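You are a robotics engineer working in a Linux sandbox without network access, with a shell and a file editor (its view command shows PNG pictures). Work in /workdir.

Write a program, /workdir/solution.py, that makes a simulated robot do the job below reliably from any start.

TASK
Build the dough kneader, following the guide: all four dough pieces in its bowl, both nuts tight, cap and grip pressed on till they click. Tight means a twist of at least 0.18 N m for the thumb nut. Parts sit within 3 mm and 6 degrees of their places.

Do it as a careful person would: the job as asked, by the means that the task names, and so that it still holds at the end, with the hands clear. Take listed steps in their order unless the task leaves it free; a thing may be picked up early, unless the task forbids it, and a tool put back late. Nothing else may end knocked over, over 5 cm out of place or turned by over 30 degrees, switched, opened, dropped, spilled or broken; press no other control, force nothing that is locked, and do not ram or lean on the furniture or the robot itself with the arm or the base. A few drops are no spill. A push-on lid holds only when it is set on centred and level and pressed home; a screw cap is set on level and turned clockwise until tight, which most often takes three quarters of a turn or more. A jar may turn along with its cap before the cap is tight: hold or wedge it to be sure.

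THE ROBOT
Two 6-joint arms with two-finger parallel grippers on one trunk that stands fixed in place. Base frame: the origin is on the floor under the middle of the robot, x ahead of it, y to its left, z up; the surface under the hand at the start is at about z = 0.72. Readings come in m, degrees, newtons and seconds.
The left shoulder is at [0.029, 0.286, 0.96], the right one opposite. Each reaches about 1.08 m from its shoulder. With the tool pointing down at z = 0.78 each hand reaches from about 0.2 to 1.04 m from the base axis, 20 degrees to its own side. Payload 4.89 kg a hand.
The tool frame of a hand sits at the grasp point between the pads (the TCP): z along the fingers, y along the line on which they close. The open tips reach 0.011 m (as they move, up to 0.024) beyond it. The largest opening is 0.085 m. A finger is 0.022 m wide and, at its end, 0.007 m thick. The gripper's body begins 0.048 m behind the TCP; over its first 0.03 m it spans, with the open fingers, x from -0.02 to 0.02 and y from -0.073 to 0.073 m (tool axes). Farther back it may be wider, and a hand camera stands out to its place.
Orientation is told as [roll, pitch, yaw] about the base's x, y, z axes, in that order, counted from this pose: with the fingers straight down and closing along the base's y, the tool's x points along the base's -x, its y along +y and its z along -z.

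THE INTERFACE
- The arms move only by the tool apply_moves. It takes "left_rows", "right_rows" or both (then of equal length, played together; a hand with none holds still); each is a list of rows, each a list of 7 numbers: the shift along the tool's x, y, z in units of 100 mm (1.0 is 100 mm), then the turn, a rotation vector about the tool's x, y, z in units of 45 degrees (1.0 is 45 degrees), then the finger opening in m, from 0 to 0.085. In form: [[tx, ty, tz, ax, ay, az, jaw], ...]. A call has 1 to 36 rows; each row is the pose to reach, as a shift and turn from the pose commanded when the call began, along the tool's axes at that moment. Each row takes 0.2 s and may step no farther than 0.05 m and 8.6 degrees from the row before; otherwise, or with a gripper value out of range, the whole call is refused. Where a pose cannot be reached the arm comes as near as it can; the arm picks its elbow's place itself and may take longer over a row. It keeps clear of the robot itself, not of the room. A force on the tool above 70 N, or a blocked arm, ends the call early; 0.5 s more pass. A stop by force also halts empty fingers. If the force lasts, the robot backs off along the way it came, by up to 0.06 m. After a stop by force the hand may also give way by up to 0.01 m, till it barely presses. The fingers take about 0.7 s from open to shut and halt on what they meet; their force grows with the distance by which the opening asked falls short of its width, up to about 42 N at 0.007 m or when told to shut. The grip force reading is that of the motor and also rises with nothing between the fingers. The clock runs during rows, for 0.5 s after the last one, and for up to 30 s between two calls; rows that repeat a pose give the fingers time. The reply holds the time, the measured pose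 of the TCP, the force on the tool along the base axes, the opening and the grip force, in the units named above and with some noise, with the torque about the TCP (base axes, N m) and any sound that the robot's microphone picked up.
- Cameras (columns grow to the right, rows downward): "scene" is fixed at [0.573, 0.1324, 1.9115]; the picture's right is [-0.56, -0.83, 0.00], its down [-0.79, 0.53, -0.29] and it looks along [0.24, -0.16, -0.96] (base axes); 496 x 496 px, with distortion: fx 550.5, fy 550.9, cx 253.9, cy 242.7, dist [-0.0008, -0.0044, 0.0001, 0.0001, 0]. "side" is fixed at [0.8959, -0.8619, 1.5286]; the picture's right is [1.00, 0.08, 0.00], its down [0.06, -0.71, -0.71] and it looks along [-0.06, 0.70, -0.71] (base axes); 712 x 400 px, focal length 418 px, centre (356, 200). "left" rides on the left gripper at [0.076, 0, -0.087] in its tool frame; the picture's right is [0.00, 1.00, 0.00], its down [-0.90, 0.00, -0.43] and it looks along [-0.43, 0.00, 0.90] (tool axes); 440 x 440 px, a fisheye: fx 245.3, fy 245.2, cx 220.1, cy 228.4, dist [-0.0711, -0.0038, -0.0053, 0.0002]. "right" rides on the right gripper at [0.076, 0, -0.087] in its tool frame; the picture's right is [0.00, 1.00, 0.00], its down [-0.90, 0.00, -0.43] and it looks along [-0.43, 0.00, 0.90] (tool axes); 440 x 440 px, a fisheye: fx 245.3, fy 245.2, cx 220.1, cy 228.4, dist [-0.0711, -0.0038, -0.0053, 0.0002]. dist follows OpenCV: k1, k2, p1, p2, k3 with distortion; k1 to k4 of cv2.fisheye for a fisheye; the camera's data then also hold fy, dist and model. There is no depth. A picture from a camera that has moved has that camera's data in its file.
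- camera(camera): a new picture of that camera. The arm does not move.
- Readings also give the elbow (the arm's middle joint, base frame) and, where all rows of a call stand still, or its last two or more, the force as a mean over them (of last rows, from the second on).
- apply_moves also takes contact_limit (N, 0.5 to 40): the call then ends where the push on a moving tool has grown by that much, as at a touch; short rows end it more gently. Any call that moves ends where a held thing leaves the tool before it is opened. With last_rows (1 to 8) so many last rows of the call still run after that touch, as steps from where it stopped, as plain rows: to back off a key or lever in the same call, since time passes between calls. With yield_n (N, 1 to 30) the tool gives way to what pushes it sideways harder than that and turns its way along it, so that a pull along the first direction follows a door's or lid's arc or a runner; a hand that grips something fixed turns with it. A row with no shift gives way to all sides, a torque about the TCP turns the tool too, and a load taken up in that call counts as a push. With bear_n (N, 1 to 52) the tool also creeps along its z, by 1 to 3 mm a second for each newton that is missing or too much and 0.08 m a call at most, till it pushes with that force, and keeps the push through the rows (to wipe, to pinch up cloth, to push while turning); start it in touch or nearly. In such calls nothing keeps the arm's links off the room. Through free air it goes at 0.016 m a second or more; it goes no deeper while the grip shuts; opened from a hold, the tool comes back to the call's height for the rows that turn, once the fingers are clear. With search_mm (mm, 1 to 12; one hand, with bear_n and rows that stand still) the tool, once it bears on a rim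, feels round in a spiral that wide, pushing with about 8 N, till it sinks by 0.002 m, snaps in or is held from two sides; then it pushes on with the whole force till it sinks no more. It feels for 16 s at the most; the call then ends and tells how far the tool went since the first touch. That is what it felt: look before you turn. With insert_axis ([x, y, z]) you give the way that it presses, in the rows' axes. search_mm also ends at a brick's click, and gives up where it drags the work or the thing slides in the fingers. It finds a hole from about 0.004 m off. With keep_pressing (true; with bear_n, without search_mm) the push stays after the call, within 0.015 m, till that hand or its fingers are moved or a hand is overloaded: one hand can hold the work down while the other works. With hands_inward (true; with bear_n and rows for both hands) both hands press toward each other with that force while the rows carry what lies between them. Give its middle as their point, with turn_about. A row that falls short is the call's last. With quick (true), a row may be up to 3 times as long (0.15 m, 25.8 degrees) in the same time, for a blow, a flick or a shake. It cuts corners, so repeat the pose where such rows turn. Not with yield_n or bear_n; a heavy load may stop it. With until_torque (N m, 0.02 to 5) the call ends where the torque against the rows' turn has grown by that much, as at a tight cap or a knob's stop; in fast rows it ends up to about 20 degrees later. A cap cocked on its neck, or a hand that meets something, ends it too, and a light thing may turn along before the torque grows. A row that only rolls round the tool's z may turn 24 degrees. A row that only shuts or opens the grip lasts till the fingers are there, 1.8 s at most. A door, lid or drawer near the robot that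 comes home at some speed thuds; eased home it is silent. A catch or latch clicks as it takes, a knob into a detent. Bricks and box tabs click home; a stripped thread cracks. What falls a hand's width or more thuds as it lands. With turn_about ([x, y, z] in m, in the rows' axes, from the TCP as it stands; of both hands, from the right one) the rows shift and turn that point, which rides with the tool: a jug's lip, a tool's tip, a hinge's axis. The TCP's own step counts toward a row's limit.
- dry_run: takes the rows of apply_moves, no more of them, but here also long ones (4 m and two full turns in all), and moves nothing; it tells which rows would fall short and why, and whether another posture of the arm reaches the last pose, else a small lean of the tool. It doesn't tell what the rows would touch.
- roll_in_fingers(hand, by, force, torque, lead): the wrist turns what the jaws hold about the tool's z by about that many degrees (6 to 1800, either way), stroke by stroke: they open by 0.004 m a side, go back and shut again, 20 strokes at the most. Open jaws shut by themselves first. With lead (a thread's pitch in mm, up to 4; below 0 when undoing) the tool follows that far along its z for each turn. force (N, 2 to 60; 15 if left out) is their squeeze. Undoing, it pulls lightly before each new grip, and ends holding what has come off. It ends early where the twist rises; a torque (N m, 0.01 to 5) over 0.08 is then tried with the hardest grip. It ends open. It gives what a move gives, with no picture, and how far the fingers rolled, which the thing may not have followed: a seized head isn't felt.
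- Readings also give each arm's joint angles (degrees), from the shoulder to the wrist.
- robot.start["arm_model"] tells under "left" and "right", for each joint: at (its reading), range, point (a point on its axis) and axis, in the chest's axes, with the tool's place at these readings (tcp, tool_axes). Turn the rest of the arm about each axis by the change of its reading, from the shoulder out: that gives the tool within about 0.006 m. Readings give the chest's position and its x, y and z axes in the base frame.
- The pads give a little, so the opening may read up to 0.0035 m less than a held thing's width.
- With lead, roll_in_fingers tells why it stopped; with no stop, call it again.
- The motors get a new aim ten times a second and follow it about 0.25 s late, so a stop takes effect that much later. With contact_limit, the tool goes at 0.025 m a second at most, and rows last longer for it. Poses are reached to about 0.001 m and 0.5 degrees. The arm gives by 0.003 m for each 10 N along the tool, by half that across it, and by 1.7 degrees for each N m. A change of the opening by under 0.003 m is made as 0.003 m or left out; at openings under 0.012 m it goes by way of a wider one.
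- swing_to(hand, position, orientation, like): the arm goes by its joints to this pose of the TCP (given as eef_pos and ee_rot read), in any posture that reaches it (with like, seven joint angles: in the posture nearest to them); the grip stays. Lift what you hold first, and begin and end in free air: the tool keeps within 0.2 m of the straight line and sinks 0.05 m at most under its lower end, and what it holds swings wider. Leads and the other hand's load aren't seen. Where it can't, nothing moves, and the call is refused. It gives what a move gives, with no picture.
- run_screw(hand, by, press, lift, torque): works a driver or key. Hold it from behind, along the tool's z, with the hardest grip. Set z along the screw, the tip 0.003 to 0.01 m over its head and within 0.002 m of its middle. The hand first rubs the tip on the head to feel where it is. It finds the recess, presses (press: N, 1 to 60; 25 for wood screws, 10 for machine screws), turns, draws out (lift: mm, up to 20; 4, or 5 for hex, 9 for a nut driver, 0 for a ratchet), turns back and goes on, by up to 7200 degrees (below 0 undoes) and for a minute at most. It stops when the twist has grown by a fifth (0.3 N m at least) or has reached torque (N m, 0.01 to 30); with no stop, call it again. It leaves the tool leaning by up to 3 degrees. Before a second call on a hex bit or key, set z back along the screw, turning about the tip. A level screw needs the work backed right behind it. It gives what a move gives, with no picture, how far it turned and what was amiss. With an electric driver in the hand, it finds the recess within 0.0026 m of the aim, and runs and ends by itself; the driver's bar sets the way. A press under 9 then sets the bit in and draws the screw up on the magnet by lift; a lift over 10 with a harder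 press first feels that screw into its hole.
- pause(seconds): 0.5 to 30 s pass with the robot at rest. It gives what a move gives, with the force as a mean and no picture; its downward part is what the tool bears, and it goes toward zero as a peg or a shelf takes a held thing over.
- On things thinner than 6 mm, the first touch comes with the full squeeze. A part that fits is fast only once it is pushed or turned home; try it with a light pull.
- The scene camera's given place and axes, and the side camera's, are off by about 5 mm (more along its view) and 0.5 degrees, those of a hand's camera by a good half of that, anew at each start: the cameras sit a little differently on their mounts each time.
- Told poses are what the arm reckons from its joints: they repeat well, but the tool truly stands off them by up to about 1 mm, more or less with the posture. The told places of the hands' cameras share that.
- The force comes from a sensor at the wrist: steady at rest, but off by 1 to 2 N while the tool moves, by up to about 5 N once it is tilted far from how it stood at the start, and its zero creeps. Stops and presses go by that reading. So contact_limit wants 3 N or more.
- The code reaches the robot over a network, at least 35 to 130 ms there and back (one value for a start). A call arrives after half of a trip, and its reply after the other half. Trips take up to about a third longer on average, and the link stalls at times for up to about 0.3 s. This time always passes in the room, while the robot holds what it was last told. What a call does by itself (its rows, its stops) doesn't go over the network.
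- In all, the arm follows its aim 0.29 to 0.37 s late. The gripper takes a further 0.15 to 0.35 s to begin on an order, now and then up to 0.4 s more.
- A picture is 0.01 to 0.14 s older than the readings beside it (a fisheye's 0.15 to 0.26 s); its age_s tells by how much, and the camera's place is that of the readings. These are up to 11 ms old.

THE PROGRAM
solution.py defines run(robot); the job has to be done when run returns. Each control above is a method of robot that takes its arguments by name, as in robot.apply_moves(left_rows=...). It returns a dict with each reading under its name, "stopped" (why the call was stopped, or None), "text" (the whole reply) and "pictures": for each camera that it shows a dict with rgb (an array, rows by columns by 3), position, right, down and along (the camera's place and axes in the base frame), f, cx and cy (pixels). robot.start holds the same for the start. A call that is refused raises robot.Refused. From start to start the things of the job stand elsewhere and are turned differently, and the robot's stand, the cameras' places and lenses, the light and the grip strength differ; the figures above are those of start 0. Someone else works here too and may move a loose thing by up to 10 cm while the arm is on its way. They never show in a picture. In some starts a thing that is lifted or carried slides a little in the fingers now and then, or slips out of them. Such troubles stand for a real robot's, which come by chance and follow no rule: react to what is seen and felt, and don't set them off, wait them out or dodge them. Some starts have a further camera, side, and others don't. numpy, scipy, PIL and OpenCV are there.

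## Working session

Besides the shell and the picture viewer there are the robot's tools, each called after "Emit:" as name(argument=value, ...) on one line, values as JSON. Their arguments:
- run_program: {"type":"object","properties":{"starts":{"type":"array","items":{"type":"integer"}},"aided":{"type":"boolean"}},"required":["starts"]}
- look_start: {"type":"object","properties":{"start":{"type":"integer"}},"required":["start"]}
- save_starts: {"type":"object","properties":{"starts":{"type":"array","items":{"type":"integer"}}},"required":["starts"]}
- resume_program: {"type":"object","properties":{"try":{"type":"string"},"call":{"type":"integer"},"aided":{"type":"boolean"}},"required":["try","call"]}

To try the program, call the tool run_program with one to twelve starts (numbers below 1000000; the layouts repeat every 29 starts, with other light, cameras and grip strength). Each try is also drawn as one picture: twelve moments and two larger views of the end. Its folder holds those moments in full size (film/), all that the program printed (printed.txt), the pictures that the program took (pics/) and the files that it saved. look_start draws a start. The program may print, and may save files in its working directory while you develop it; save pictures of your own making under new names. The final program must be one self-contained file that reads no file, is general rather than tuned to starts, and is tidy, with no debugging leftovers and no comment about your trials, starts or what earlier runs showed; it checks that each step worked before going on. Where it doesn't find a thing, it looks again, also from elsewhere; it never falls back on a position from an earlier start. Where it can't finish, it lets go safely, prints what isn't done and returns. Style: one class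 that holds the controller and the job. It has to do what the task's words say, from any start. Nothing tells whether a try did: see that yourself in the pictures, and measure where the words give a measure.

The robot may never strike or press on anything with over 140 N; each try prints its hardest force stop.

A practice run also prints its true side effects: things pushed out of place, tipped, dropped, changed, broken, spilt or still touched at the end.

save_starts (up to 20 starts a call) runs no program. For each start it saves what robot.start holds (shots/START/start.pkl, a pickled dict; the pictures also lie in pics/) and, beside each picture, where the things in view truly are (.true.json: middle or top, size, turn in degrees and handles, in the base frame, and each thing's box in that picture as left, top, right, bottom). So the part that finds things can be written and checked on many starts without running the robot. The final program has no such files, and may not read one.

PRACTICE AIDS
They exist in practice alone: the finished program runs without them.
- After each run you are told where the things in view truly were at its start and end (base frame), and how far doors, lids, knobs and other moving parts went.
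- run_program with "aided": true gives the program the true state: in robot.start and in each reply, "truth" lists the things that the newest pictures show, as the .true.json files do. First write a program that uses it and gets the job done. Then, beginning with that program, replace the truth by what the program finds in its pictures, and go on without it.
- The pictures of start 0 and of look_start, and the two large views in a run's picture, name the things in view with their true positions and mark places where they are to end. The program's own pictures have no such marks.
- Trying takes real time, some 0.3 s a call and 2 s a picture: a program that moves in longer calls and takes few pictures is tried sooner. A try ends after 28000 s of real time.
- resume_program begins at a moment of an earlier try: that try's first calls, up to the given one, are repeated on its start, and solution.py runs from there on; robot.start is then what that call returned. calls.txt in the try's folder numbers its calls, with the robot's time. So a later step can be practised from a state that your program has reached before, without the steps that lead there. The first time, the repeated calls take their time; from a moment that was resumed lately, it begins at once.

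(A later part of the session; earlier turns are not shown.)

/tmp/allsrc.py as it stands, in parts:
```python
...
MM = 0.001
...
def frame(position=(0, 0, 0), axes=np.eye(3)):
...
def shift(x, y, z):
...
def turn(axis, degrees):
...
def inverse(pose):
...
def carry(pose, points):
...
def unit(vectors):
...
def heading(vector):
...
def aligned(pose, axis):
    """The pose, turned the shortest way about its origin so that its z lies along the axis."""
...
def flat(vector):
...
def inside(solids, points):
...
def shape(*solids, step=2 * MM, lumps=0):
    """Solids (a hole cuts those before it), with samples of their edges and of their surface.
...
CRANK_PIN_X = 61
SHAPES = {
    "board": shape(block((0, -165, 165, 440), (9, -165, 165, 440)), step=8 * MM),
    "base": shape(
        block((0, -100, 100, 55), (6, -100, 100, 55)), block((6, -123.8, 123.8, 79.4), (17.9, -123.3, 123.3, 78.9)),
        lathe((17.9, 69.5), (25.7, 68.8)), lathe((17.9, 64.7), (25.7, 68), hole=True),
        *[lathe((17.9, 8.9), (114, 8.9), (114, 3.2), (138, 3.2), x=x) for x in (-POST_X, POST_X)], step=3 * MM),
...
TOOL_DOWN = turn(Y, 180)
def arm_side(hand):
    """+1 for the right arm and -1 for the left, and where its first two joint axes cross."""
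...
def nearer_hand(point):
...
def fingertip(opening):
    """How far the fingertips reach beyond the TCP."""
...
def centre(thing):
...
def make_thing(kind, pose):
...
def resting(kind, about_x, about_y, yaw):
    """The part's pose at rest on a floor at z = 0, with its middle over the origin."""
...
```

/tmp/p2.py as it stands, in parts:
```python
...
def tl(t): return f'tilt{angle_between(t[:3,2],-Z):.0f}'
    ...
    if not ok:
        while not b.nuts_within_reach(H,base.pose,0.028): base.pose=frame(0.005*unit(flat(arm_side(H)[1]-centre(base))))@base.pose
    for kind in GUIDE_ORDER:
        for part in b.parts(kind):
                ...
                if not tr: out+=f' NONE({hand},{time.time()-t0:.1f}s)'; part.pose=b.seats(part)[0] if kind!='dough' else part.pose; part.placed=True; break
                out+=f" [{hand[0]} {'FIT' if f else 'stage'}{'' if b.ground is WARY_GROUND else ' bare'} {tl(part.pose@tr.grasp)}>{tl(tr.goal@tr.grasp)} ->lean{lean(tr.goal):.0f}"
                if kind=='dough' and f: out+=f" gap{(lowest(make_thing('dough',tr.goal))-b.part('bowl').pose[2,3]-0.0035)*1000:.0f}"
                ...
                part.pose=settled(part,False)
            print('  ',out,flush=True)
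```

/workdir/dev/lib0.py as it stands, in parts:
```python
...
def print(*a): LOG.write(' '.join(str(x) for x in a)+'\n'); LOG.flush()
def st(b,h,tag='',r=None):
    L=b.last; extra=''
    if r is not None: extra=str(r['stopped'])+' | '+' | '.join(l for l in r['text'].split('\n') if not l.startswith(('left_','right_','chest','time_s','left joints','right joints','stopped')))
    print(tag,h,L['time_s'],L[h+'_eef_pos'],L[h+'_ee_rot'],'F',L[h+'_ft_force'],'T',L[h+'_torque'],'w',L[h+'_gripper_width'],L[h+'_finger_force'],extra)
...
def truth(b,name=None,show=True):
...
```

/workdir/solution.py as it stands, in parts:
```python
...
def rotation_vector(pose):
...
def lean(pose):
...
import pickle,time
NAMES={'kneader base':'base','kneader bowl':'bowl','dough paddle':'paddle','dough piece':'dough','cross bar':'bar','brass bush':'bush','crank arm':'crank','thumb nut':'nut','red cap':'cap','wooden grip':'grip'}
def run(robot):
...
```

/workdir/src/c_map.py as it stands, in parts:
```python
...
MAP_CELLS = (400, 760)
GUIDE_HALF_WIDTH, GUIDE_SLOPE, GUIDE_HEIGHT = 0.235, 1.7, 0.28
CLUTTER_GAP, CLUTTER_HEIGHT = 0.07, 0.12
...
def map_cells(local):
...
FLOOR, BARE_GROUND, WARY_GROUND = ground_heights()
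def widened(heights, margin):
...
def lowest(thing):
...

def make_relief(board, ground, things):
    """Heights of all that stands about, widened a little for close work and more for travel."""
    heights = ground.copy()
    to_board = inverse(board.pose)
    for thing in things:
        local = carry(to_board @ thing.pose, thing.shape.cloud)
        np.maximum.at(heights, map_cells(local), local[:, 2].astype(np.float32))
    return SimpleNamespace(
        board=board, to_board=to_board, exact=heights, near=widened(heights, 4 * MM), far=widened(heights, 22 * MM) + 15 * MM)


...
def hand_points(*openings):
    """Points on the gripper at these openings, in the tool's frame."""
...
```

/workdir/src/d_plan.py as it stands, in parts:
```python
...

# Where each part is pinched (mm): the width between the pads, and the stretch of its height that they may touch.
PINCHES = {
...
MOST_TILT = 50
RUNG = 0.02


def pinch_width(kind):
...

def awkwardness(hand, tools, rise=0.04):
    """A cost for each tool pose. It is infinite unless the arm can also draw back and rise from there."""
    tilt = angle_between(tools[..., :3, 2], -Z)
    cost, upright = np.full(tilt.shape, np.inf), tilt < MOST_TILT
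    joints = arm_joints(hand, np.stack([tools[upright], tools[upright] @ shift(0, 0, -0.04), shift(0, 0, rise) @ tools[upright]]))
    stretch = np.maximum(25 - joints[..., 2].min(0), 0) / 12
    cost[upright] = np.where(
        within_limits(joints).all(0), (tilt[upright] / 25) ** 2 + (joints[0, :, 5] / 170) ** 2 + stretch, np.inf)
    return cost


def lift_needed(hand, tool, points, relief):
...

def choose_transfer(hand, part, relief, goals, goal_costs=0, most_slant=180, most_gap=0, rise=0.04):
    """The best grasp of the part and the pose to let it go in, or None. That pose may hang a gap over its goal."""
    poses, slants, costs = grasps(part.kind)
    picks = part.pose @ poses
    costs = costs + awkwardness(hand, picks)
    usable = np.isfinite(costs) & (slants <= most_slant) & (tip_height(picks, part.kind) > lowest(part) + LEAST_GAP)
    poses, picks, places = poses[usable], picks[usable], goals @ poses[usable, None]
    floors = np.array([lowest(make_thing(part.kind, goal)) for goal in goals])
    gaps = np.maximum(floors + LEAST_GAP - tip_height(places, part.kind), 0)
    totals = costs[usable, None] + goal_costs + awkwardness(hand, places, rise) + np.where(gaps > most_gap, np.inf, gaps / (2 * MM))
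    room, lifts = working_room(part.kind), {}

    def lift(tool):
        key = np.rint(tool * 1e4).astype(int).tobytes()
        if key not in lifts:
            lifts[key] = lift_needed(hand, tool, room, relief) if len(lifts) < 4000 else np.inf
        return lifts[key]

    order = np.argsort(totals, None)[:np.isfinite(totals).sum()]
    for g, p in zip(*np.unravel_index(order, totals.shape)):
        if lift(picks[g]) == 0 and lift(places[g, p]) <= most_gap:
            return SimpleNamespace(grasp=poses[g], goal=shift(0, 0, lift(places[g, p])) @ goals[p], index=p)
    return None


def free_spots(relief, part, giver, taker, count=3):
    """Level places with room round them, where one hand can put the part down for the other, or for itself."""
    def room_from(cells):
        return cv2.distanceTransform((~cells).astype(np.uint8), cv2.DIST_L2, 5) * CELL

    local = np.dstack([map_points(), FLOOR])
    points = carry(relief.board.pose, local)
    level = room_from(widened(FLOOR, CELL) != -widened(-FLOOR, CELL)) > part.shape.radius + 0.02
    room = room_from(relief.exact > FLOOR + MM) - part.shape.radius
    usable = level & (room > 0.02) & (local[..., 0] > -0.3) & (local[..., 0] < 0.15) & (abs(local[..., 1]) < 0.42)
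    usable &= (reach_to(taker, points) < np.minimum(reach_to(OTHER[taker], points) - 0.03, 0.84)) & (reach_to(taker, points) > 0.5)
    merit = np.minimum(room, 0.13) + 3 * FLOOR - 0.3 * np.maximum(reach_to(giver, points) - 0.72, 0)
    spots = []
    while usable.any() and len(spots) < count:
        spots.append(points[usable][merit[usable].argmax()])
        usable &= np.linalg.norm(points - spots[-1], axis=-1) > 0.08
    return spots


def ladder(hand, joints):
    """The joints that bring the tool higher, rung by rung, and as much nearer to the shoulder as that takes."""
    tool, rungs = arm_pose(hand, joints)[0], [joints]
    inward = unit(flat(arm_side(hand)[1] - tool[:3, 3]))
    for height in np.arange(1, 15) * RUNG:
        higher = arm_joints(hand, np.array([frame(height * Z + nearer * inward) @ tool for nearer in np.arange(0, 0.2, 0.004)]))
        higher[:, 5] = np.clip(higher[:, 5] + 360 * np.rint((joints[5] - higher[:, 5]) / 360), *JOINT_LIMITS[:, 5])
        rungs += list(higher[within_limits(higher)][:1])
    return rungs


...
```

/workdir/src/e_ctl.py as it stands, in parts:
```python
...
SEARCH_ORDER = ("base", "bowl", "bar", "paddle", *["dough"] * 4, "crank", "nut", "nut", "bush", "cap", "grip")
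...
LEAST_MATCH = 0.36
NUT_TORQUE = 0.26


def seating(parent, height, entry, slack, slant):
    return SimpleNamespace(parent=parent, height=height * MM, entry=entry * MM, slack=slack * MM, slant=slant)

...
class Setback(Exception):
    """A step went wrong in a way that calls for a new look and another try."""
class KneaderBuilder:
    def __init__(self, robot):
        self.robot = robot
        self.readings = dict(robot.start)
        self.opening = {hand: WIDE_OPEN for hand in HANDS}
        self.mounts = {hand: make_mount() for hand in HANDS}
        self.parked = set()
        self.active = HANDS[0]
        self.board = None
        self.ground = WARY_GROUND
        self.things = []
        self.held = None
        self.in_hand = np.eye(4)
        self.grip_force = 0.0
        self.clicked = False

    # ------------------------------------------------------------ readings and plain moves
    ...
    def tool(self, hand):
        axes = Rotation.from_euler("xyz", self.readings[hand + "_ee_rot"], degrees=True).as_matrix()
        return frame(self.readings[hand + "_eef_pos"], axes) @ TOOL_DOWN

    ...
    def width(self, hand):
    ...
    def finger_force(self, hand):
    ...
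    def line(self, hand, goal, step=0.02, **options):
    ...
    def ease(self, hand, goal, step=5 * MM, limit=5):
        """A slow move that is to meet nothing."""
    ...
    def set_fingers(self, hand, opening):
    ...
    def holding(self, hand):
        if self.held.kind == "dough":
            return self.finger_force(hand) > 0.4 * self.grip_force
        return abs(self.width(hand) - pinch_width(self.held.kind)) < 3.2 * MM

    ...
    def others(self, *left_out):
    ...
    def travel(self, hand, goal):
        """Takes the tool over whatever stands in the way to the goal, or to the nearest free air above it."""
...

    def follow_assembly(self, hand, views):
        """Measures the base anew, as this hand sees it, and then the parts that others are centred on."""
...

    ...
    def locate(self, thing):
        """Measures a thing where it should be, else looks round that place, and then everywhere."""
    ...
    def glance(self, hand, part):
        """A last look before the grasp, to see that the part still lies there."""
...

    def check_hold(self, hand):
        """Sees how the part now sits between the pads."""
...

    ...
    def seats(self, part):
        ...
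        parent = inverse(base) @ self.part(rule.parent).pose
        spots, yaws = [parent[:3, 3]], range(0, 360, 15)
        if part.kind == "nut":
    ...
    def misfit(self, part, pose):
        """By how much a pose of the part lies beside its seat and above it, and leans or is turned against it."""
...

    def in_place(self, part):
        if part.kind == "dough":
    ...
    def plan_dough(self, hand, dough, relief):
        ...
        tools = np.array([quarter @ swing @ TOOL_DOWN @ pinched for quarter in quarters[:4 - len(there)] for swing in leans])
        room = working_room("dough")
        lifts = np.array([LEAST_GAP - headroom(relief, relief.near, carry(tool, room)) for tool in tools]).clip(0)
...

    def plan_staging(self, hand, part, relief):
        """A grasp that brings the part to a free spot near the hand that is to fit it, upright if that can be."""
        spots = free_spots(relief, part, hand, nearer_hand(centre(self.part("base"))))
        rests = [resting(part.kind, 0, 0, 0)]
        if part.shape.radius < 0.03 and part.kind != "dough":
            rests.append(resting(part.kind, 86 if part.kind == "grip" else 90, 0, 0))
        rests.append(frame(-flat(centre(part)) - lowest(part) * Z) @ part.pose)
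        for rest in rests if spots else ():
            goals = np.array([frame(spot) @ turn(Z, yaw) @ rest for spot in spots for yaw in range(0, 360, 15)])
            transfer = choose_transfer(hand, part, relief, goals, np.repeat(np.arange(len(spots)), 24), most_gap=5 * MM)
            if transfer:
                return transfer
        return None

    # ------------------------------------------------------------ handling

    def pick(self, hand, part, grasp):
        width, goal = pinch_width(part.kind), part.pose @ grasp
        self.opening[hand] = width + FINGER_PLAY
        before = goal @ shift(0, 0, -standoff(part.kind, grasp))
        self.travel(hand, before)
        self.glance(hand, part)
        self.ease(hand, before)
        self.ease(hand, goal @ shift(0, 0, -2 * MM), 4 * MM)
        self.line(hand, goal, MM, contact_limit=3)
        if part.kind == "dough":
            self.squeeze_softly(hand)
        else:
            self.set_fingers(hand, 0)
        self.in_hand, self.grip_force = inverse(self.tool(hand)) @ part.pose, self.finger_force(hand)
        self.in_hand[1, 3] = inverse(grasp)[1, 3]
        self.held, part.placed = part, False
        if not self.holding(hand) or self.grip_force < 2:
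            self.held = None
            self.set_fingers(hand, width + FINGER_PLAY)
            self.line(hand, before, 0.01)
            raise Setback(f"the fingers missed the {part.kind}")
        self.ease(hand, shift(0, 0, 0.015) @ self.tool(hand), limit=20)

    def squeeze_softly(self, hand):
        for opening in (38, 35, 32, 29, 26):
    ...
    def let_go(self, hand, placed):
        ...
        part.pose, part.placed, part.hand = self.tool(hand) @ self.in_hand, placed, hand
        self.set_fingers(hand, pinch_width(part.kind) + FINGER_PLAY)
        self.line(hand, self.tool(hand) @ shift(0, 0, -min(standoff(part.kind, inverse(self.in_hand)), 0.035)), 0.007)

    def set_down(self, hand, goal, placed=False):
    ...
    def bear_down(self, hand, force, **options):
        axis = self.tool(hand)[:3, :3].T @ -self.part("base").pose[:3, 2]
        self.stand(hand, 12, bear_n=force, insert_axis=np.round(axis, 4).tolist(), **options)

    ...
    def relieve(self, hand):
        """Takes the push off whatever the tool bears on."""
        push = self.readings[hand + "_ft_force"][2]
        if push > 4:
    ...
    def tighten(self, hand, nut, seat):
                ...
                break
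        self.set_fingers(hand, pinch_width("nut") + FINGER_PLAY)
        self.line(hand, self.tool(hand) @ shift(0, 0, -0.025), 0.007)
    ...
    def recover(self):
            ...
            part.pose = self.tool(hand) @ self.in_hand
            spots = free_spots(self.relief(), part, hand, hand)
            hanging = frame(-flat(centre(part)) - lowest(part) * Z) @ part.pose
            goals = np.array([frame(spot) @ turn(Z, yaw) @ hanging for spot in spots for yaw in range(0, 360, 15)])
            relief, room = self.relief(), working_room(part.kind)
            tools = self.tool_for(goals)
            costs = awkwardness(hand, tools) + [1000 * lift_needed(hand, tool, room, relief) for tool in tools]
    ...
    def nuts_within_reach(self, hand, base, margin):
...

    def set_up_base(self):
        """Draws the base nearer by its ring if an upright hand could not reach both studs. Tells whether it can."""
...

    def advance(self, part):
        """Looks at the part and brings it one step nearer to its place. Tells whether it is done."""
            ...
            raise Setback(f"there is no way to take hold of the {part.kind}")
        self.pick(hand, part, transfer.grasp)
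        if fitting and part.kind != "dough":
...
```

View /workdir/v/a.png

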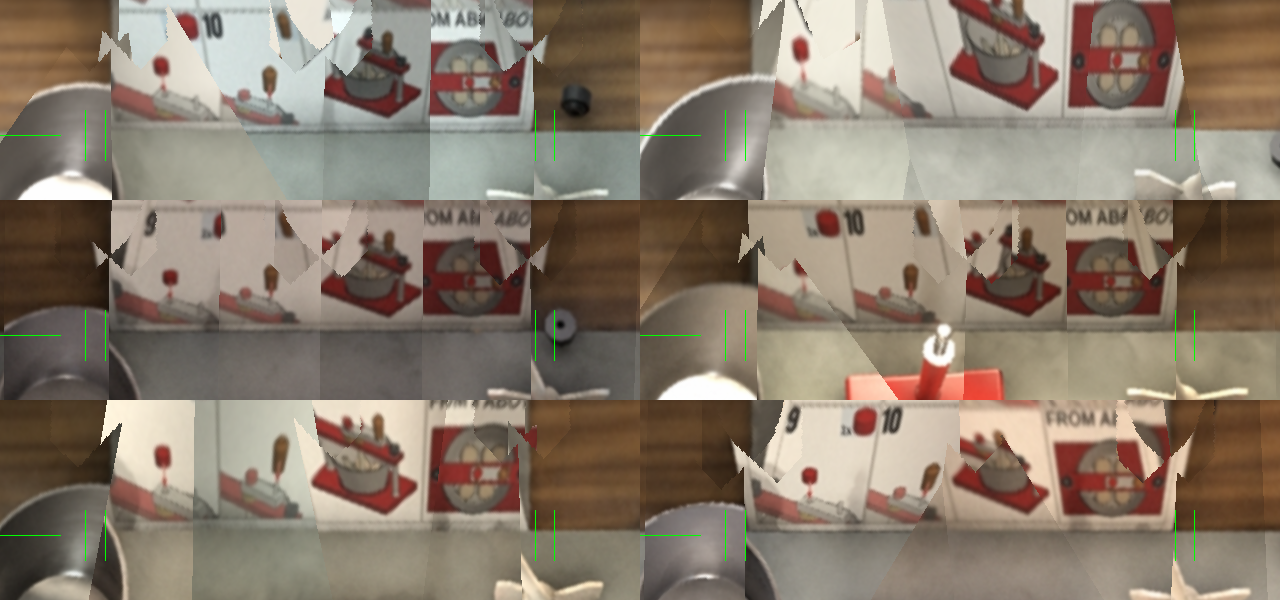

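```bash
cd /workdir && python - <<'EOF'
import re
p='src/c_map.py'; s=open(p).read()
s=s.replace("0.235, 1.7, 0.28","0.215, 1.7, 0.28")
open(p,'w').write(s)

p='src/d_plan.py'; s=open(p).read()
a=s.index("# Where each part is pinched"); b=s.index("def awkwardness")
s=s[:a]+'''def pinch(width, low, high, step=15, line=np.eye(4)):
    """Where a part is pinched, in mm: the width between the pads, and the stretch of a line that they may touch.

    That line is the z of the frame `line`. The part offers the pinch again every `step` degrees round its own z.
    """
    return SimpleNamespace(width=width * MM, low=low * MM, high=high * MM, step=step, line=line)


def end_pinch(length, radius):
    return pinch(length, -radius, radius, 360, shift(0, 0, length / 2 * MM) @ turn(X, 90))


# A part is fitted by its first pinch. The others serve to turn it over or to draw it out of a corner.
PINCHES = {
    "bowl": [pinch(4, 54, 83, line=shift(0, 60.2 * MM, 0) @ turn(X, -16))],
    "paddle": [pinch(14, 85, 113)],
    "dough": [pinch(38, 6, 28)],
    "bar": [pinch(40, 0, 12, 180)],
    "nut": [pinch(27.5, 5, 18), end_pinch(18, 8)],
    "bush": [pinch(33.5, 11, 21), pinch(21, 0, 11), end_pinch(21, 10)],
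    "crank": [pinch(26, 0, 14, 180),
              *(pinch(6.8, 16, 35, 360, shift(CRANK_PIN_X * MM, 0, 0) @ turn(Z, yaw)) for yaw in range(0, 360, 45))],
    "cap": [pinch(21.6, 0, 11.7)],
    "grip": [pinch(26, 24, 40), end_pinch(43, 7)],
}
PAD_HALF_WIDTH, FINGER_PLAY, LEAST_GAP = 11 * MM, 12 * MM, 0.8 * MM
MOST_TILT = 50
RUNG = 0.02


@functools.cache
def grasps(kind):
    """All ways to pinch a part: tool poses in its frame, widths, slants against its axis, and how poorly they hold."""
    found = []
    for rank, zone in enumerate(PINCHES[kind]):
        tip, gripper = fingertip(zone.width), hand_points(zone.width + FINGER_PLAY)
        touched = np.arange(zone.low, zone.high, MM)[:, None] * Z
        for slant, part, depth in itertools.product(np.arange(-180, 180, 7.5), (0.25, 0.5, 0.75, 0.95), (3, 6, 10, 14)):
            height = zone.low + part * (zone.high - zone.low)
            pose = shift(0, 0, height) @ turn(Y, slant) @ TOOL_DOWN @ shift(0, 0, depth * MM - tip)
            x, _, z = carry(inverse(pose), touched).T
            covered = np.clip(np.minimum(tip - z, PAD_HALF_WIDTH - abs(x)) / (3 * MM), 0, 1).sum()
            if covered > 2 and not inside(SHAPES[kind].solids, carry(zone.line @ pose, gripper)).any():
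                cost = 12 / covered + 0.01 * depth + 3 * (rank > 0)
                found += [(turn(Z, yaw) @ zone.line @ pose, zone.width, 180 if rank else abs(slant), cost)
                          for yaw in range(0, 360, zone.step)]
    return tuple(np.array(column) for column in zip(*found))


@functools.cache
def working_room(width):
    """Points of the room that the gripper takes as it comes up to a part, pinches it and draws back."""
    points = hand_points(width, width + FINGER_PLAY)
    return np.concatenate([points, points[::2] - 0.015 * Z, points[1::2] - 0.03 * Z])


def standoff(kind, grasp, width):
    """How far the tool draws back from a grasp till its fingers are clear of the part."""
    x, y, z = carry(inverse(grasp), SHAPES[kind].cloud).T
    between = (abs(x) < 0.02) & (abs(y) < width / 2 + 0.02)
    return fingertip(width) - z[between].min() + 0.008


def tip_height(tools, width):
    """The height of the fingertips' lowest corner, for each tool pose."""
    x, y, z, height = np.moveaxis(tools[..., 2, :], -1, 0)
    return height + z * fingertip(width) - abs(x) * PAD_HALF_WIDTH - abs(y) * ((width + FINGER_PLAY) / 2 + 8 * MM)


'''+s[b:]
a=s.index("def choose_transfer"); b=s.index("def free_spots")
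s=s[:a]+'''def choose_transfer(hand, part, relief, goals, goal_costs=0, most_slant=180, most_gap=0, rise=0.04, suits=None):
    """The best grasp of the part and the pose to let it go in, or None. That pose may hang a gap over its goal.

    `suits`, if given, tells by its index whether a goal may be taken.
    """
    poses, widths, slants, costs = grasps(part.kind)
    picks = part.pose @ poses
    costs = costs + awkwardness(hand, picks)
    usable = np.isfinite(costs) & (slants <= most_slant) & (tip_height(picks, widths) > lowest(part) + LEAST_GAP)
    poses, widths, picks, places = poses[usable], widths[usable], picks[usable], goals @ poses[usable, None]
    floors = np.array([lowest(make_thing(part.kind, goal)) for goal in goals])
    gaps = np.maximum(floors + LEAST_GAP - tip_height(places, widths[:, None]), 0)
    totals = costs[usable, None] + goal_costs + awkwardness(hand, places, rise)
    totals += np.where(gaps > most_gap, np.inf, gaps / (2 * MM))
    lifts = {}

    def lift(tool, width):
        key = np.rint(tool * 1e4).astype(int).tobytes(), width
        if key not in lifts:
            lifts[key] = lift_needed(hand, tool, working_room(width), relief) if len(lifts) < 6000 else np.inf
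        return lifts[key]

    order = np.argsort(totals, None)[:np.isfinite(totals).sum()]
    for g, p in zip(*np.unravel_index(order, totals.shape)):
        if lift(picks[g], widths[g]) == 0 and lift(places[g, p], widths[g]) <= most_gap and (not suits or suits(p)):
            goal = shift(0, 0, lift(places[g, p], widths[g])) @ goals[p]
            return SimpleNamespace(grasp=poses[g], width=widths[g], goal=goal)
    return None


'''+s[b:]
open(p,'w').write(s)

p='src/e_ctl.py'; s=open(p).read()
s=s.replace('''        self.in_hand = np.eye(4)
        self.grip_force = 0.0
''','''        self.in_hand = np.eye(4)
        self.pinch_width = 0.0
        self.grip_force = 0.0
''')
s=s.replace("abs(self.width(hand) - pinch_width(self.held.kind)) < 3.2 * MM","abs(self.width(hand) - self.pinch_width) < 3.2 * MM")
s=s.replace('room = working_room("dough")','room = working_room(transfer.width)')
a=s.index("    def plan_staging"); b=s.index("    def squeeze_softly")
s=s[:a]+'''    def plan_staging(self, hand, part, relief):
        """A grasp that brings the part to a free spot near the hand that is to fit it, or None.

        It is stood upright if that can be, else laid so that it can be stood up next, else left as it lies.
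        """
        taker = nearer_hand(centre(self.part("base")))
        spots = free_spots(relief, part, hand, taker)
        if not spots:
            return None
        costs = np.repeat(np.arange(len(spots)), len(YAWS))
        upright = laid_out(spots, resting(part.kind, 0, 0, 0))
        transfer = choose_transfer(hand, part, relief, upright, costs, most_gap=MOST_FALL)
        if not transfer and part.kind in LYING:
            lying = laid_out(spots, resting(part.kind, LYING[part.kind], 0, 0))

            @functools.cache
            def can_stand_up(index):
                return choose_transfer(taker, make_thing(part.kind, lying[index]), relief, upright, most_gap=MOST_FALL)

            transfer = choose_transfer(hand, part, relief, lying, costs, most_gap=MOST_FALL, suits=can_stand_up)
        return transfer or choose_transfer(hand, part, relief, laid_out(spots, lowered(part)), costs, most_gap=MOST_FALL)

    # ------------------------------------------------------------ handling

    def pick(self, hand, part, transfer):
        grasp, goal, self.pinch_width = transfer.grasp, part.pose @ transfer.grasp, transfer.width
        self.opening[hand] = transfer.width + FINGER_PLAY
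        before = goal @ shift(0, 0, -standoff(part.kind, grasp, transfer.width))
        self.travel(hand, before)
        self.glance(hand, part)
        self.ease(hand, before)
        self.ease(hand, goal @ shift(0, 0, -2 * MM), 4 * MM)
        self.line(hand, goal, MM, contact_limit=3)
        if part.kind == "dough":
            self.squeeze_softly(hand)
        else:
            self.set_fingers(hand, 0)
        self.in_hand, self.grip_force = inverse(self.tool(hand)) @ part.pose, self.finger_force(hand)
        self.in_hand[1, 3] = inverse(grasp)[1, 3]
        self.held, part.placed = part, False
        if not self.holding(hand) or self.grip_force < 2:
            self.held = None
            self.set_fingers(hand, transfer.width + FINGER_PLAY)
            self.line(hand, before, 0.01)
            raise Setback(f"the fingers missed the {part.kind}")
        self.ease(hand, shift(0, 0, 0.015) @ self.tool(hand), limit=20)

'''+s[b:]
s=s.replace('''        self.set_fingers(hand, pinch_width(part.kind) + FINGER_PLAY)
        self.line(hand, self.tool(hand) @ shift(0, 0, -min(standoff(part.kind, inverse(self.in_hand)), 0.035)), 0.007)
''','''        self.set_fingers(hand, self.pinch_width + FINGER_PLAY)
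        back = min(standoff(part.kind, inverse(self.in_hand), self.pinch_width), 0.035)
        self.line(hand, self.tool(hand) @ shift(0, 0, -back), 0.007)
''')
s=s.replace('pinch_width("nut") + FINGER_PLAY','NUT_OPENING')
s=s.replace('NUT_TORQUE = 0.26\n','NUT_TORQUE = 0.26\nNUT_OPENING = PINCHES["nut"][0].width + FINGER_PLAY\nMOST_FALL = 5 * MM\nLYING = {"nut": 90, "bush": 90, "cap": 90, "grip": 86}\n')
s=s.replace('''            spots = free_spots(self.relief(), part, hand, hand)
            hanging = frame(-flat(centre(part)) - lowest(part) * Z) @ part.pose
            goals = np.array([frame(spot) @ turn(Z, yaw) @ hanging for spot in spots for yaw in range(0, 360, 15)])
            relief, room = self.relief(), working_room(part.kind)
''','''            relief, room = self.relief(), working_room(self.pinch_width)
            goals = laid_out(free_spots(relief, part, hand, hand), lowered(part))
''')
s=s.replace("self.pick(hand, part, transfer.grasp)","self.pick(hand, part, transfer)")
s=s.replace("range(0, 360, 15)","YAWS")
a=s.index("    def set_up_base"); b=s.index("    def advance")
s=s[:a]+'''    def plan_pull(self, hand, base):
        """The shift that brings the base's studs into reach and sweeps aside the least, and the parts in its way."""
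        pulls = []
        for way in (turn(Z, yaw)[:3, 0] for yaw in range(0, 360, 10)):
            for length in np.arange(0.01, 0.2, 0.005):
                if self.nuts_within_reach(hand, frame(length * way) @ base.pose, 0.028):
                    swept = [make_thing("base", frame(part * way) @ base.pose) for part in np.arange(length + 0.01, 0, -0.01)]
                    taken = widened(make_relief(self.board, FLOOR, swept).exact - FLOOR, 0.012) > 0
                    in_way = [thing for thing in self.others(base) if taken[footprint(self.board, thing)].any()]
                    cost = length + 2 * sum(thing.shape.radius for thing in in_way)
                    pulls.append(SimpleNamespace(way=way, length=length, swept=swept, in_way=in_way, cost=cost))
                    break
        return min(pulls, key=lambda pull: pull.cost)

    def pull_base(self, hand, base, pull):
        """Hooks the shut fingers into the base's ring and draws it along."""
        self.opening[hand] = 0.0
        relief, points = self.relief(), hand_points(0)
        hook = frame(carry(base.pose, 0.021 * Z) + 0.047 * pull.way) @ turn(Z, heading(pull.way))
        hook = aligned(hook, base.pose[:3, 2])
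        tools = np.array([hook @ turn(Y, -tilt) @ turn(Z, yaw) @ TOOL_DOWN @ shift(0, 0, -fingertip(0))
                          for tilt in (0, 8, 16) for yaw in (0, 90, 180, 270)])
        lifts = np.array([lift_needed(hand, tool, points, relief) for tool in tools])
        best = np.argmin(awkwardness(hand, tools) + lifts / MM)
        tool = shift(0, 0, lifts[best]) @ tools[best]
        self.travel(hand, tool)
        self.glance(hand, base)
        self.ease(hand, shift(0, 0, 0.012) @ tool)
        self.ease(hand, tool, 2 * MM)
        start = self.tool(hand)
        self.line(hand, frame((pull.length + 0.012) * hook[:3, 0]) @ start, 4 * MM, contact_limit=40)
        drawn = max(0, (self.tool(hand) - start)[:3, 3] @ pull.way - 0.01)
        self.line(hand, frame(-0.012 * pull.way) @ self.tool(hand), 4 * MM)
        base.pose = frame(drawn * pull.way) @ base.pose

    def set_up_base(self):
        """Works toward a base whose studs an upright hand can reach. Tells whether it can."""
        base = self.part("base")
        self.locate(base)
        if self.nuts_within_reach(base.hand, base.pose, 0.012):
            return True
        pull = self.plan_pull(base.hand, base)
        for part in pull.in_way:
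            self.locate(part)
            relief, crowded = self.relief(part), make_relief(self.board, self.ground, self.others(part) + pull.swept)
            goals = laid_out(free_spots(crowded, part, part.hand, base.hand), lowered(part))
            transfer = choose_transfer(part.hand, part, relief, goals, most_gap=MOST_FALL)
            if not transfer:
                raise Setback(f"the {part.kind} lies in the way of the base")
            self.pick(part.hand, part, transfer)
            self.set_down(part.hand, transfer.goal)
        self.pull_base(base.hand, base, pull)
        return False

'''+s[b:]
open(p,'w').write(s)

p='src/d_plan.py'; s=open(p).read()
s=s.replace("RUNG = 0.02\n","RUNG = 0.02\nYAWS = range(0, 360, 15)\n")
s=s.replace('''def ladder(''','''def lowered(part):
    """The part's pose as it is turned now, at rest on a floor at z = 0 with its middle over the origin."""
    return frame(-flat(centre(part)) - lowest(part) * Z) @ part.pose


def laid_out(spots, rest):
    return np.array([frame(spot) @ turn(Z, yaw) @ rest for spot in spots for yaw in YAWS])


def ladder(''')
open(p,'w').write(s)
p='src/c_map.py'; s=open(p).read()
s=s.replace('''def make_relief(''','''def footprint(board, thing):
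    return map_cells(carry(inverse(board.pose) @ thing.pose, thing.shape.cloud))


def make_relief(''')
open(p,'w').write(s)
EOF
grep -n "pinch_width(" src/*.py
python - <<'EOF'
s=open('/tmp/p2.py').read()
s=s.replace("""        while not b.nuts_within_reach(H,base.pose,0.028): base.pose=frame(0.005*unit(flat(arm_side(H)[1]-centre(base))))@base.pose
""","""        t0=time.time(); pull=b.plan_pull(H,base); print('   pull',round(pull.length,3),round(heading(pull.way)),[t.kind for t in pull.in_way],round(time.time()-t0,1))
        for part in pull.in_way:
            hand=nearer_hand(centre(part)); crowded=make_relief(b.board,b.ground,b.others(part)+pull.swept)
            tr=choose_transfer(hand,part,b.relief(part),laid_out(free_spots(crowded,part,hand,H),lowered(part)),most_gap=MOST_FALL)
            print('    moved',tr and tr.goal[:3,3].round(3)); part.pose=tr.goal
        base.pose=frame(pull.length*pull.way)@base.pose
""")
s=s.replace("{tl(part.pose@tr.grasp)}>","w{tr.width*1000:.0f} {tl(part.pose@tr.grasp)}>")
s=s.replace("print('  ',out,flush=True)","if 'stage' in out or 'NONE' in out or 'bare' in out: print('  ',out,flush=True)")
open('/tmp/p2.py','w').write(s)
EOF
export OMP_NUM_THREADS=1 OPENBLAS_NUM_THREADS=1; (python /tmp/p2.py 29,30,31,34,36,38 > /tmp/o1.txt 2>&1 & python /tmp/p2.py 40,43,44,52,53,55 > /tmp/o2.txt 2>&1; wait); cat /tmp/o1.txt /tmp/o2.txt
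```

```text
== start 29 layout 0 right reach ok True 4
   nut lean0: [r stage w28 tilt22>tilt23 ->lean0 0.7s] [r FIT w28 tilt0>tilt2 ->lean2 0.1s]
   nut lean0: [r stage w28 tilt22>tilt23 ->lean0 0.2s] [r FIT w28 tilt0>tilt2 ->lean2 0.0s]
   grip lean86: [l stage w26 tilt41>tilt45 ->lean0 0.7s] [r FIT w26 tilt0>tilt2 ->lean2 0.1s]
== start 30 layout 1 right reach ok True 4
   bush lean59: [r stage w34 tilt14>tilt45 ->lean0 0.3s] [r FIT w34 tilt0>tilt0 ->lean0 0.6s]
   cap lean0: [r FIT bare w22 tilt0>tilt0 ->lean0 1.8s]
   grip lean85: [r stage w26 tilt3>tilt4 ->lean86 0.2s] [r stage w26 tilt41>tilt45 ->lean0 0.2s] [r FIT w26 tilt0>tilt0 ->lean0 0.1s]
== start 31 layout 2 right reach ok True 4
   nut lean90: [r stage w28 tilt30>tilt30 ->lean90 0.3s] [r stage w28 tilt45>tilt45 ->lean0 0.2s] [r FIT w28 tilt0>tilt0 ->lean0 0.0s]
   grip lean85: [l stage w26 tilt40>tilt45 ->lean0 0.1s] [r FIT w26 tilt0>tilt0 ->lean0 0.1s]
== start 34 layout 5 right reach ok False 4
   pull 0.035 -160 [] 0.5
   nut lean50: [r stage w28 tilt17>tilt23 ->lean90 0.3s] [r stage w28 tilt45>tilt45 ->lean0 0.1s] [r FIT w28 tilt0>tilt0 ->lean0 0.0s]
   nut lean90: [r stage w28 tilt0>tilt0 ->lean90 0.3s] [r stage w28 tilt45>tilt45 ->lean0 0.1s] [r FIT w28 tilt0>tilt0 ->lean0 0.0s]
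   grip lean86: [l stage w26 tilt4>tilt4 ->lean86 0.2s] [r stage w26 tilt41>tilt45 ->lean0 0.1s] [r FIT w26 tilt0>tilt0 ->lean0 0.1s]
== start 36 layout 7 right reach ok True 4
   dough lean0: [l stage w38 tilt0>tilt0 ->lean0 1.0s] [r FIT w38 tilt0>tilt0 ->lean0 gap34 0.3s]
   dough lean0: [l stage w38 tilt0>tilt0 ->lean0 0.7s] [r FIT w38 tilt0>tilt0 ->lean0 gap34 0.2s]
   nut lean0: [r stage w28 tilt7>tilt8 ->lean0 0.3s] [r FIT w28 tilt0>tilt1 ->lean1 0.0s]
   bush lean180: [r stage w21 tilt0>tilt0 ->lean180 0.5s] [r stage w34 tilt0>tilt0 ->lean180 0.4s] [r stage w34 tilt0>tilt0 ->lean180 0.4s] [r stage w34 tilt0>tilt0 ->lean180 0.3s] [r stage w34 tilt0>tilt0 ->lean180 0.3s]
   grip lean86: [l stage w26 tilt4>tilt4 ->lean86 0.3s] [r stage w26 tilt41>tilt45 ->lean0 0.1s] [r FIT w26 tilt0>tilt1 ->lean1 0.1s]
== start 38 layout 9 right reach ok False 4
   pull 0.075 -160 ['dough', 'crank'] 0.4
    moved [ 0.576 -0.419  0.72 ]
    moved [ 0.604 -0.07   0.72 ]
   nut lean0: [r stage w28 tilt15>tilt15 ->lean0 0.2s] [r FIT w28 tilt0>tilt0 ->lean0 0.0s]
   nut lean0: [r stage w28 tilt15>tilt15 ->lean0 0.2s] [r FIT w28 tilt0>tilt0 ->lean0 0.0s]
   grip lean86: [l stage w43 tilt38>tilt38 ->lean86 0.4s] [r stage w26 tilt41>tilt45 ->lean0 0.1s] [r FIT w26 tilt0>tilt0 ->lean0 0.1s]
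== start 40 layout 11 right reach ok False 4
   pull 0.03 -170 ['dough'] 0.4
    moved [ 0.561 -0.442  0.72 ]
   bush lean60: [r stage w34 tilt15>tilt45 ->lean0 1.0s] [r FIT w34 tilt0>tilt0 ->lean0 0.2s]
   grip lean86: [l stage bare w26 tilt41>tilt45 ->lean0 1.5s] [r FIT w26 tilt0>tilt0 ->lean0 0.1s]
== start 43 layout 14 right reach ok True 4
   nut lean0: [r stage w28 tilt30>tilt30 ->lean0 0.2s] [r FIT w28 tilt0>tilt2 ->lean2 0.0s]
   nut lean0: [r stage w28 tilt22>tilt23 ->lean0 0.2s] [r FIT w28 tilt0>tilt2 ->lean2 0.0s]
   grip lean85: [l stage w26 tilt18>tilt18 ->lean86 0.3s] [r stage w26 tilt41>tilt45 ->lean0 0.2s] [r FIT w26 tilt0>tilt2 ->lean2 0.1s]
== start 44 layout 15 right reach ok True 4
   nut lean48: [r stage w28 tilt19>tilt23 ->lean90 0.3s] [r stage w28 tilt45>tilt45 ->lean0 0.2s] [r FIT w28 tilt0>tilt0 ->lean0 0.0s]
   grip lean85: [l stage w26 tilt13>tilt12 ->lean86 0.2s] [r stage w26 tilt41>tilt45 ->lean0 0.2s] [r FIT w26 tilt0>tilt0 ->lean0 0.1s]
== start 52 layout 23 right reach ok True 4
   dough lean0: [l stage w38 tilt0>tilt0 ->lean0 1.2s] [r FIT w38 tilt0>tilt0 ->lean0 gap36 0.4s]
   dough lean0: [l stage w38 tilt0>tilt0 ->lean0 0.8s] [r FIT w38 tilt0>tilt0 ->lean0 gap36 0.3s]
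   nut lean51: [r stage w28 tilt16>tilt23 ->lean90 0.3s] [r stage w28 tilt45>tilt45 ->lean0 0.2s] [r FIT w28 tilt0>tilt0 ->lean0 0.1s]
   grip lean86: [l stage w26 tilt4>tilt4 ->lean86 0.2s] [r stage w26 tilt41>tilt45 ->lean0 0.1s] [r FIT w26 tilt0>tilt0 ->lean0 0.1s]
== start 53 layout 24 right reach ok False 4
   pull 0.03 -170 ['dough', 'crank'] 0.4
    moved [ 0.524 -0.232  0.72 ]
    moved [ 0.697 -0.369  0.729]
   nut lean0: [r stage w28 tilt7>tilt8 ->lean0 0.3s] [r FIT w28 tilt0>tilt0 ->lean0 0.0s]
   bush lean180: [r stage w21 tilt45>tilt45 ->lean90 0.2s] [r stage w34 tilt45>tilt45 ->lean0 0.1s] [r FIT w34 tilt0>tilt0 ->lean0 0.1s]
   grip lean87: [l stage w26 tilt18>tilt19 ->lean86 0.3s] [r stage w26 tilt41>tilt45 ->lean0 0.1s] [r FIT w26 tilt0>tilt0 ->lean0 0.1s]
== start 55 layout 26 right reach ok False 4
   pull 0.045 -150 [] 0.4
   dough lean0: [l stage w38 tilt0>tilt0 ->lean0 0.8s] [r FIT w38 tilt0>tilt0 ->lean0 gap34 0.3s]
   nut lean50: [r stage w28 tilt25>tilt15 ->lean90 0.2s] [r stage w28 tilt45>tilt45 ->lean0 0.1s] [r FIT w28 tilt0>tilt0 ->lean0 0.0s]
   nut lean0: [r stage w28 tilt15>tilt15 ->lean0 0.2s] [r FIT w28 tilt0>tilt0 ->lean0 0.0s]
   cap lean179: [r stage w22 tilt1>tilt1 ->lean179 0.3s] [r stage w22 tilt44>tilt45 ->lean90 0.2s] [r stage w22 tilt45>tilt45 ->lean0 0.1s] [r FIT w22 tilt0>tilt0 ->lean0 0.0s]
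   grip lean86: [l stage w26 tilt41>tilt45 ->lean0 0.1s] [r FIT w26 tilt0>tilt0 ->lean0 0.1s]
```

```bash
cd /workdir && python - <<'EOF'
p='src/e_ctl.py'; s=open(p).read()
s=s.replace('''            lying = laid_out(spots, resting(part.kind, LYING[part.kind], 0, 0))
''','''            rest, spins = resting(part.kind, LYING[part.kind], 0, 0), (0, 45, 90, 135)
            lying = np.concatenate([laid_out(spots, rest @ turn(Z, spin)) for spin in spins])
''')
s=s.replace('''            transfer = choose_transfer(hand, part, relief, lying, costs, most_gap=MOST_FALL, suits=can_stand_up)
''','''            transfer = choose_transfer(hand, part, relief, lying, np.tile(costs, len(spins)), most_gap=MOST_FALL,
                                       suits=lambda index: can_stand_up(index % len(upright)))
''')
open(p,'w').write(s)
EOF
cat > dev/z_dev.py <<'EOF'


import pickle, time, traceback, base64, os
NAMES = {'kneader base': 'base', 'kneader bowl': 'bowl', 'dough paddle': 'paddle', 'dough piece': 'dough', 'cross bar': 'bar',
         'brass bush': 'bush', 'crank arm': 'crank', 'thumb nut': 'nut', 'red cap': 'cap', 'wooden grip': 'grip'}
LOG = open('log.txt', 'w')
def log(*a): LOG.write(' '.join(str(x) for x in a) + '\n'); LOG.flush()
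def mm(v): return '[' + ' '.join(f'{x * 1000:.1f}' for x in v) + ']'
_fit = fit
FITS = [None]
def fit(thing, views, widths=(6, 3, 1.5, 1), *a, **k):
    before = thing.pose
    out = _fit(thing, views, widths, *a, **k)
    if FITS[0]:
        ch = inverse(before) @ out.pose
        log('     fit', FITS[0], thing.kind, f'match {out.match:.2f} score {out.score:.0f} moved', mm(centre(out) - carry(before, out.shape.centre)),
            'local', mm(carry(ch, out.shape.centre) - out.shape.centre), 'rot', np.round(rotation_vector(ch), 1))
    return out


class Dev(KneaderBuilder):
    def __init__(self, robot):
        super().__init__(robot)
        self.n = 0; self.truth = []; self.t0 = time.process_time(); self.quiet = False; self.pics = 0
        self.note_truth(robot.start)

    def note_truth(self, reply):
        for t in reply.get('truth') or []:
            if t['name'] in NAMES:
                k, c = NAMES[t['name']], np.array(t['centre'])
                same = [u for u in self.truth if u[0] == k]
                near = min(same, key=lambda u: np.linalg.norm(u[1] - c), default=None)
                if near is None or (np.linalg.norm(near[1] - c) > 0.015 and len(same) < SEARCH_ORDER.count(k)):
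                    self.truth.append([k, c, t]); continue
                d = np.linalg.norm(near[1] - c)
                if d > 0.0025 and not (self.held and self.held.kind == k) and not (k in ('dough', 'nut') and d > 0.015):
                    log('     TRUTH moved', k, mm(c - near[1]), 'to', mm(c), t['yaw'], t['tilt'])
                if not (k in ('dough', 'nut') and d > 0.015): near[1:] = c, t
        if reply.get('truth'): self.latest = reply['truth']

    def versus(self, kind, pose):
        c = carry(pose, SHAPES[kind].centre)
        T = [t for t in getattr(self, 'latest', []) if NAMES.get(t['name']) == kind]
        if not T: return f'at {mm(c)} lean {lean(pose):.1f}'
        t = min(T, key=lambda t: np.linalg.norm(t['centre'] - c))
        return f"at {mm(c)} lean {lean(pose):.1f} yaw {heading(pose[:3, 0]):.0f} | minus truth {mm(c - t['centre'])} tilt {t['tilt']} yaw {t['yaw']}"

    def call(self, control, **arguments):
        self.n += 1
        reply = super().call(control, **arguments)
        self.note_truth(reply)
        if control == 'camera':
            self.pics += 1
            if not self.quiet: log('   #', self.n, 'camera')
            return reply
        hand = arguments.get('hand') or ('left' if 'left_rows' in arguments else 'right')
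        extra = ' | '.join(l for l in reply['text'].split('\n') if not l.startswith(('left_', 'right_', 'chest', 'time_s', 'left joints', 'right joints', 'stopped', 'truth')))
        if not self.quiet or reply['stopped'] or extra.strip():
            o = {k: (len(v) if k.endswith('rows') else v) for k, v in arguments.items() if k != 'insert_axis'}
            r = reply
            log('   #', self.n, f"{r['time_s']:.0f}s", ' '.join(f'{k.replace("_rows", "")}={v}' for k, v in o.items()), mm(r[hand + '_eef_pos']), r[hand + '_ee_rot'], 'F', r[hand + '_ft_force'],
                'T', r[hand + '_torque'], f"w {r[hand + '_gripper_width'] * 1000:.1f} f {r[hand + '_finger_force']}", ('STOP ' + r['stopped'][:150]) if r['stopped'] else '', extra[:200])
        return reply

    def cross(self, hand, goal):
        q, self.quiet = self.quiet, True
        try: super().cross(hand, goal)
        finally: self.quiet = q

    def close_views(self, *a, **k):
        q, self.quiet = self.quiet, True
        try: return super().close_views(*a, **k)
        finally: self.quiet = q; log('   views till #', self.n)

    def high_views(self, *a, **k):
        q, self.quiet = self.quiet, True
        try: return super().high_views(*a, **k)
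        finally: self.quiet = q; log('   high views till #', self.n)

    def find_parts(self):
        if getattr(self, 'resumed', False): return
        super().find_parts()
        for t in self.things: log('  found', t.kind, f'{t.match:.2f}', mm(centre(t)), f'{lean(t.pose):.0f}')

    def inspect(self, hand, thing):
        ok = super().inspect(hand, thing)
        log('  inspect', hand, thing.kind, 'placed' if thing.placed else '', ok, f'{thing.match:.2f}', self.versus(thing.kind, thing.pose))
        return ok

    def in_place(self, part):
        ok = super().in_place(part)
        if part.placed or ok: log('  in_place', part.kind, ok, '' if part.kind == 'dough' else np.round(np.array(self.misfit(part, part.pose)) * [1000, 1000, 1], 1), 'fast', part.fast)
        return ok

    def persist(self, step, *arguments):
        def logged(*a):
            name = step.__name__ + ' ' + ' '.join(x.kind for x in a if hasattr(x, 'kind'))
            log(f"== {name} call {self.n} t {self.readings['time_s']:.0f} cpu {time.process_time() - self.t0:.0f} pics {self.pics}")
            self.save()
            try: return step(*a)
            except Setback as e:
                log('  SETBACK', e); raise
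        return super().persist(logged, *arguments)

    def save(self):
        def plain(t): return {k: v for k, v in vars(t).items() if k != 'shape'}
        state = {k: v for k, v in vars(self).items() if k in ('opening', 'mounts', 'parked', 'active', 'in_hand', 'pinch_width', 'n')}
        os.makedirs('state', exist_ok=True)
        with open('states.pkl', 'ab') as f: pickle.dump((state, plain(self.board), [plain(t) for t in self.things]), f)

    def restore(self, blob):
        state, board, things = pickle.loads(base64.b64decode(blob))
        vars(self).update(state); self.resumed = True
        def rich(d):
            t = make_thing(d['kind'], d['pose']); vars(t).update(d); return t
        self.board, self.things = rich(board), [rich(t) for t in things]


def _wrap(name, fits=False, show=None):
    def method(self, *a, **k):
        log('  >', name, *[x.kind if hasattr(x, 'kind') else x for x in a if hasattr(x, 'kind') or isinstance(x, str)])
        old, FITS[0] = FITS[0], name if fits else None
        try: return getattr(KneaderBuilder, name)(self, *a, **k)
        finally:
            FITS[0] = old
            if show and self.held: log('     held', self.versus(self.held.kind, self.tool(self.active) @ self.in_hand))
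    if hasattr(KneaderBuilder, name): setattr(Dev, name, method)

for _n in ('pick', 'insert', 'set_down', 'fasten', 'tighten', 'pull_base', 'let_go'): _wrap(_n)
for _n in ('glance', 'follow_assembly'): _wrap(_n, True)
_wrap('check_hold', True, True)
RESUME = None


def run(robot):
    b = Dev(robot)
    if RESUME: b.restore(RESUME)
    try: b.run()
    except Exception:
        log(traceback.format_exc()); print(traceback.format_exc()[-600:])
    log(f"END call {b.n} t {b.readings['time_s']:.0f} cpu {time.process_time() - b.t0:.0f} pics {b.pics}")
EOF
cat > tools/build.sh <<'EOF'
#!/bin/bash
cd /workdir
if [ "$1" = final ]; then cat src/*.py > solution.py; else cat src/*.py dev/z_dev.py > solution.py; fi
python -m py_compile solution.py && rm -rf __pycache__ && wc -l solution.py
EOF
chmod +x tools/build.sh; tools/build.sh; OMP_NUM_THREADS=1 python /tmp/p2.py 36,53; python -m pyflakes solution.py 2>&1 | head
```

```text
1735 solution.py
== start 36 layout 7 right reach ok True 4
   dough lean0: [l stage w38 tilt0>tilt0 ->lean0 1.3s] [r FIT w38 tilt0>tilt0 ->lean0 gap34 0.3s]
   dough lean0: [l stage w38 tilt0>tilt0 ->lean0 0.8s] [r FIT w38 tilt0>tilt0 ->lean0 gap34 0.1s]
   nut lean0: [r stage w28 tilt7>tilt8 ->lean0 0.8s] [r FIT w28 tilt0>tilt1 ->lean1 0.1s]
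   bush lean180: [r stage w21 tilt45>tilt47 ->lean90 1.0s] [r stage w34 tilt45>tilt45 ->lean0 0.2s] [r FIT w34 tilt0>tilt1 ->lean1 0.5s]
   grip lean86: [l stage w26 tilt4>tilt4 ->lean86 0.9s] [r stage w26 tilt41>tilt45 ->lean0 0.2s] [r FIT w26 tilt0>tilt1 ->lean1 0.1s]
== start 53 layout 24 right reach ok False 4
   pull 0.03 -170 ['dough', 'crank'] 0.4
    moved [ 0.524 -0.232  0.72 ]
    moved [ 0.697 -0.369  0.729]
   nut lean0: [r stage w28 tilt7>tilt8 ->lean0 0.3s] [r FIT w28 tilt0>tilt0 ->lean0 0.1s]
   bush lean180: [r stage w21 tilt45>tilt45 ->lean90 0.3s] [r stage w34 tilt45>tilt45 ->lean0 0.1s] [r FIT w34 tilt0>tilt0 ->lean0 0.1s]
   grip lean87: [l stage w26 tilt18>tilt19 ->lean86 0.4s] [r stage w26 tilt41>tilt45 ->lean0 0.2s] [r FIT w26 tilt0>tilt0 ->lean0 0.1s]
python3.13: No module named pyflakes
```

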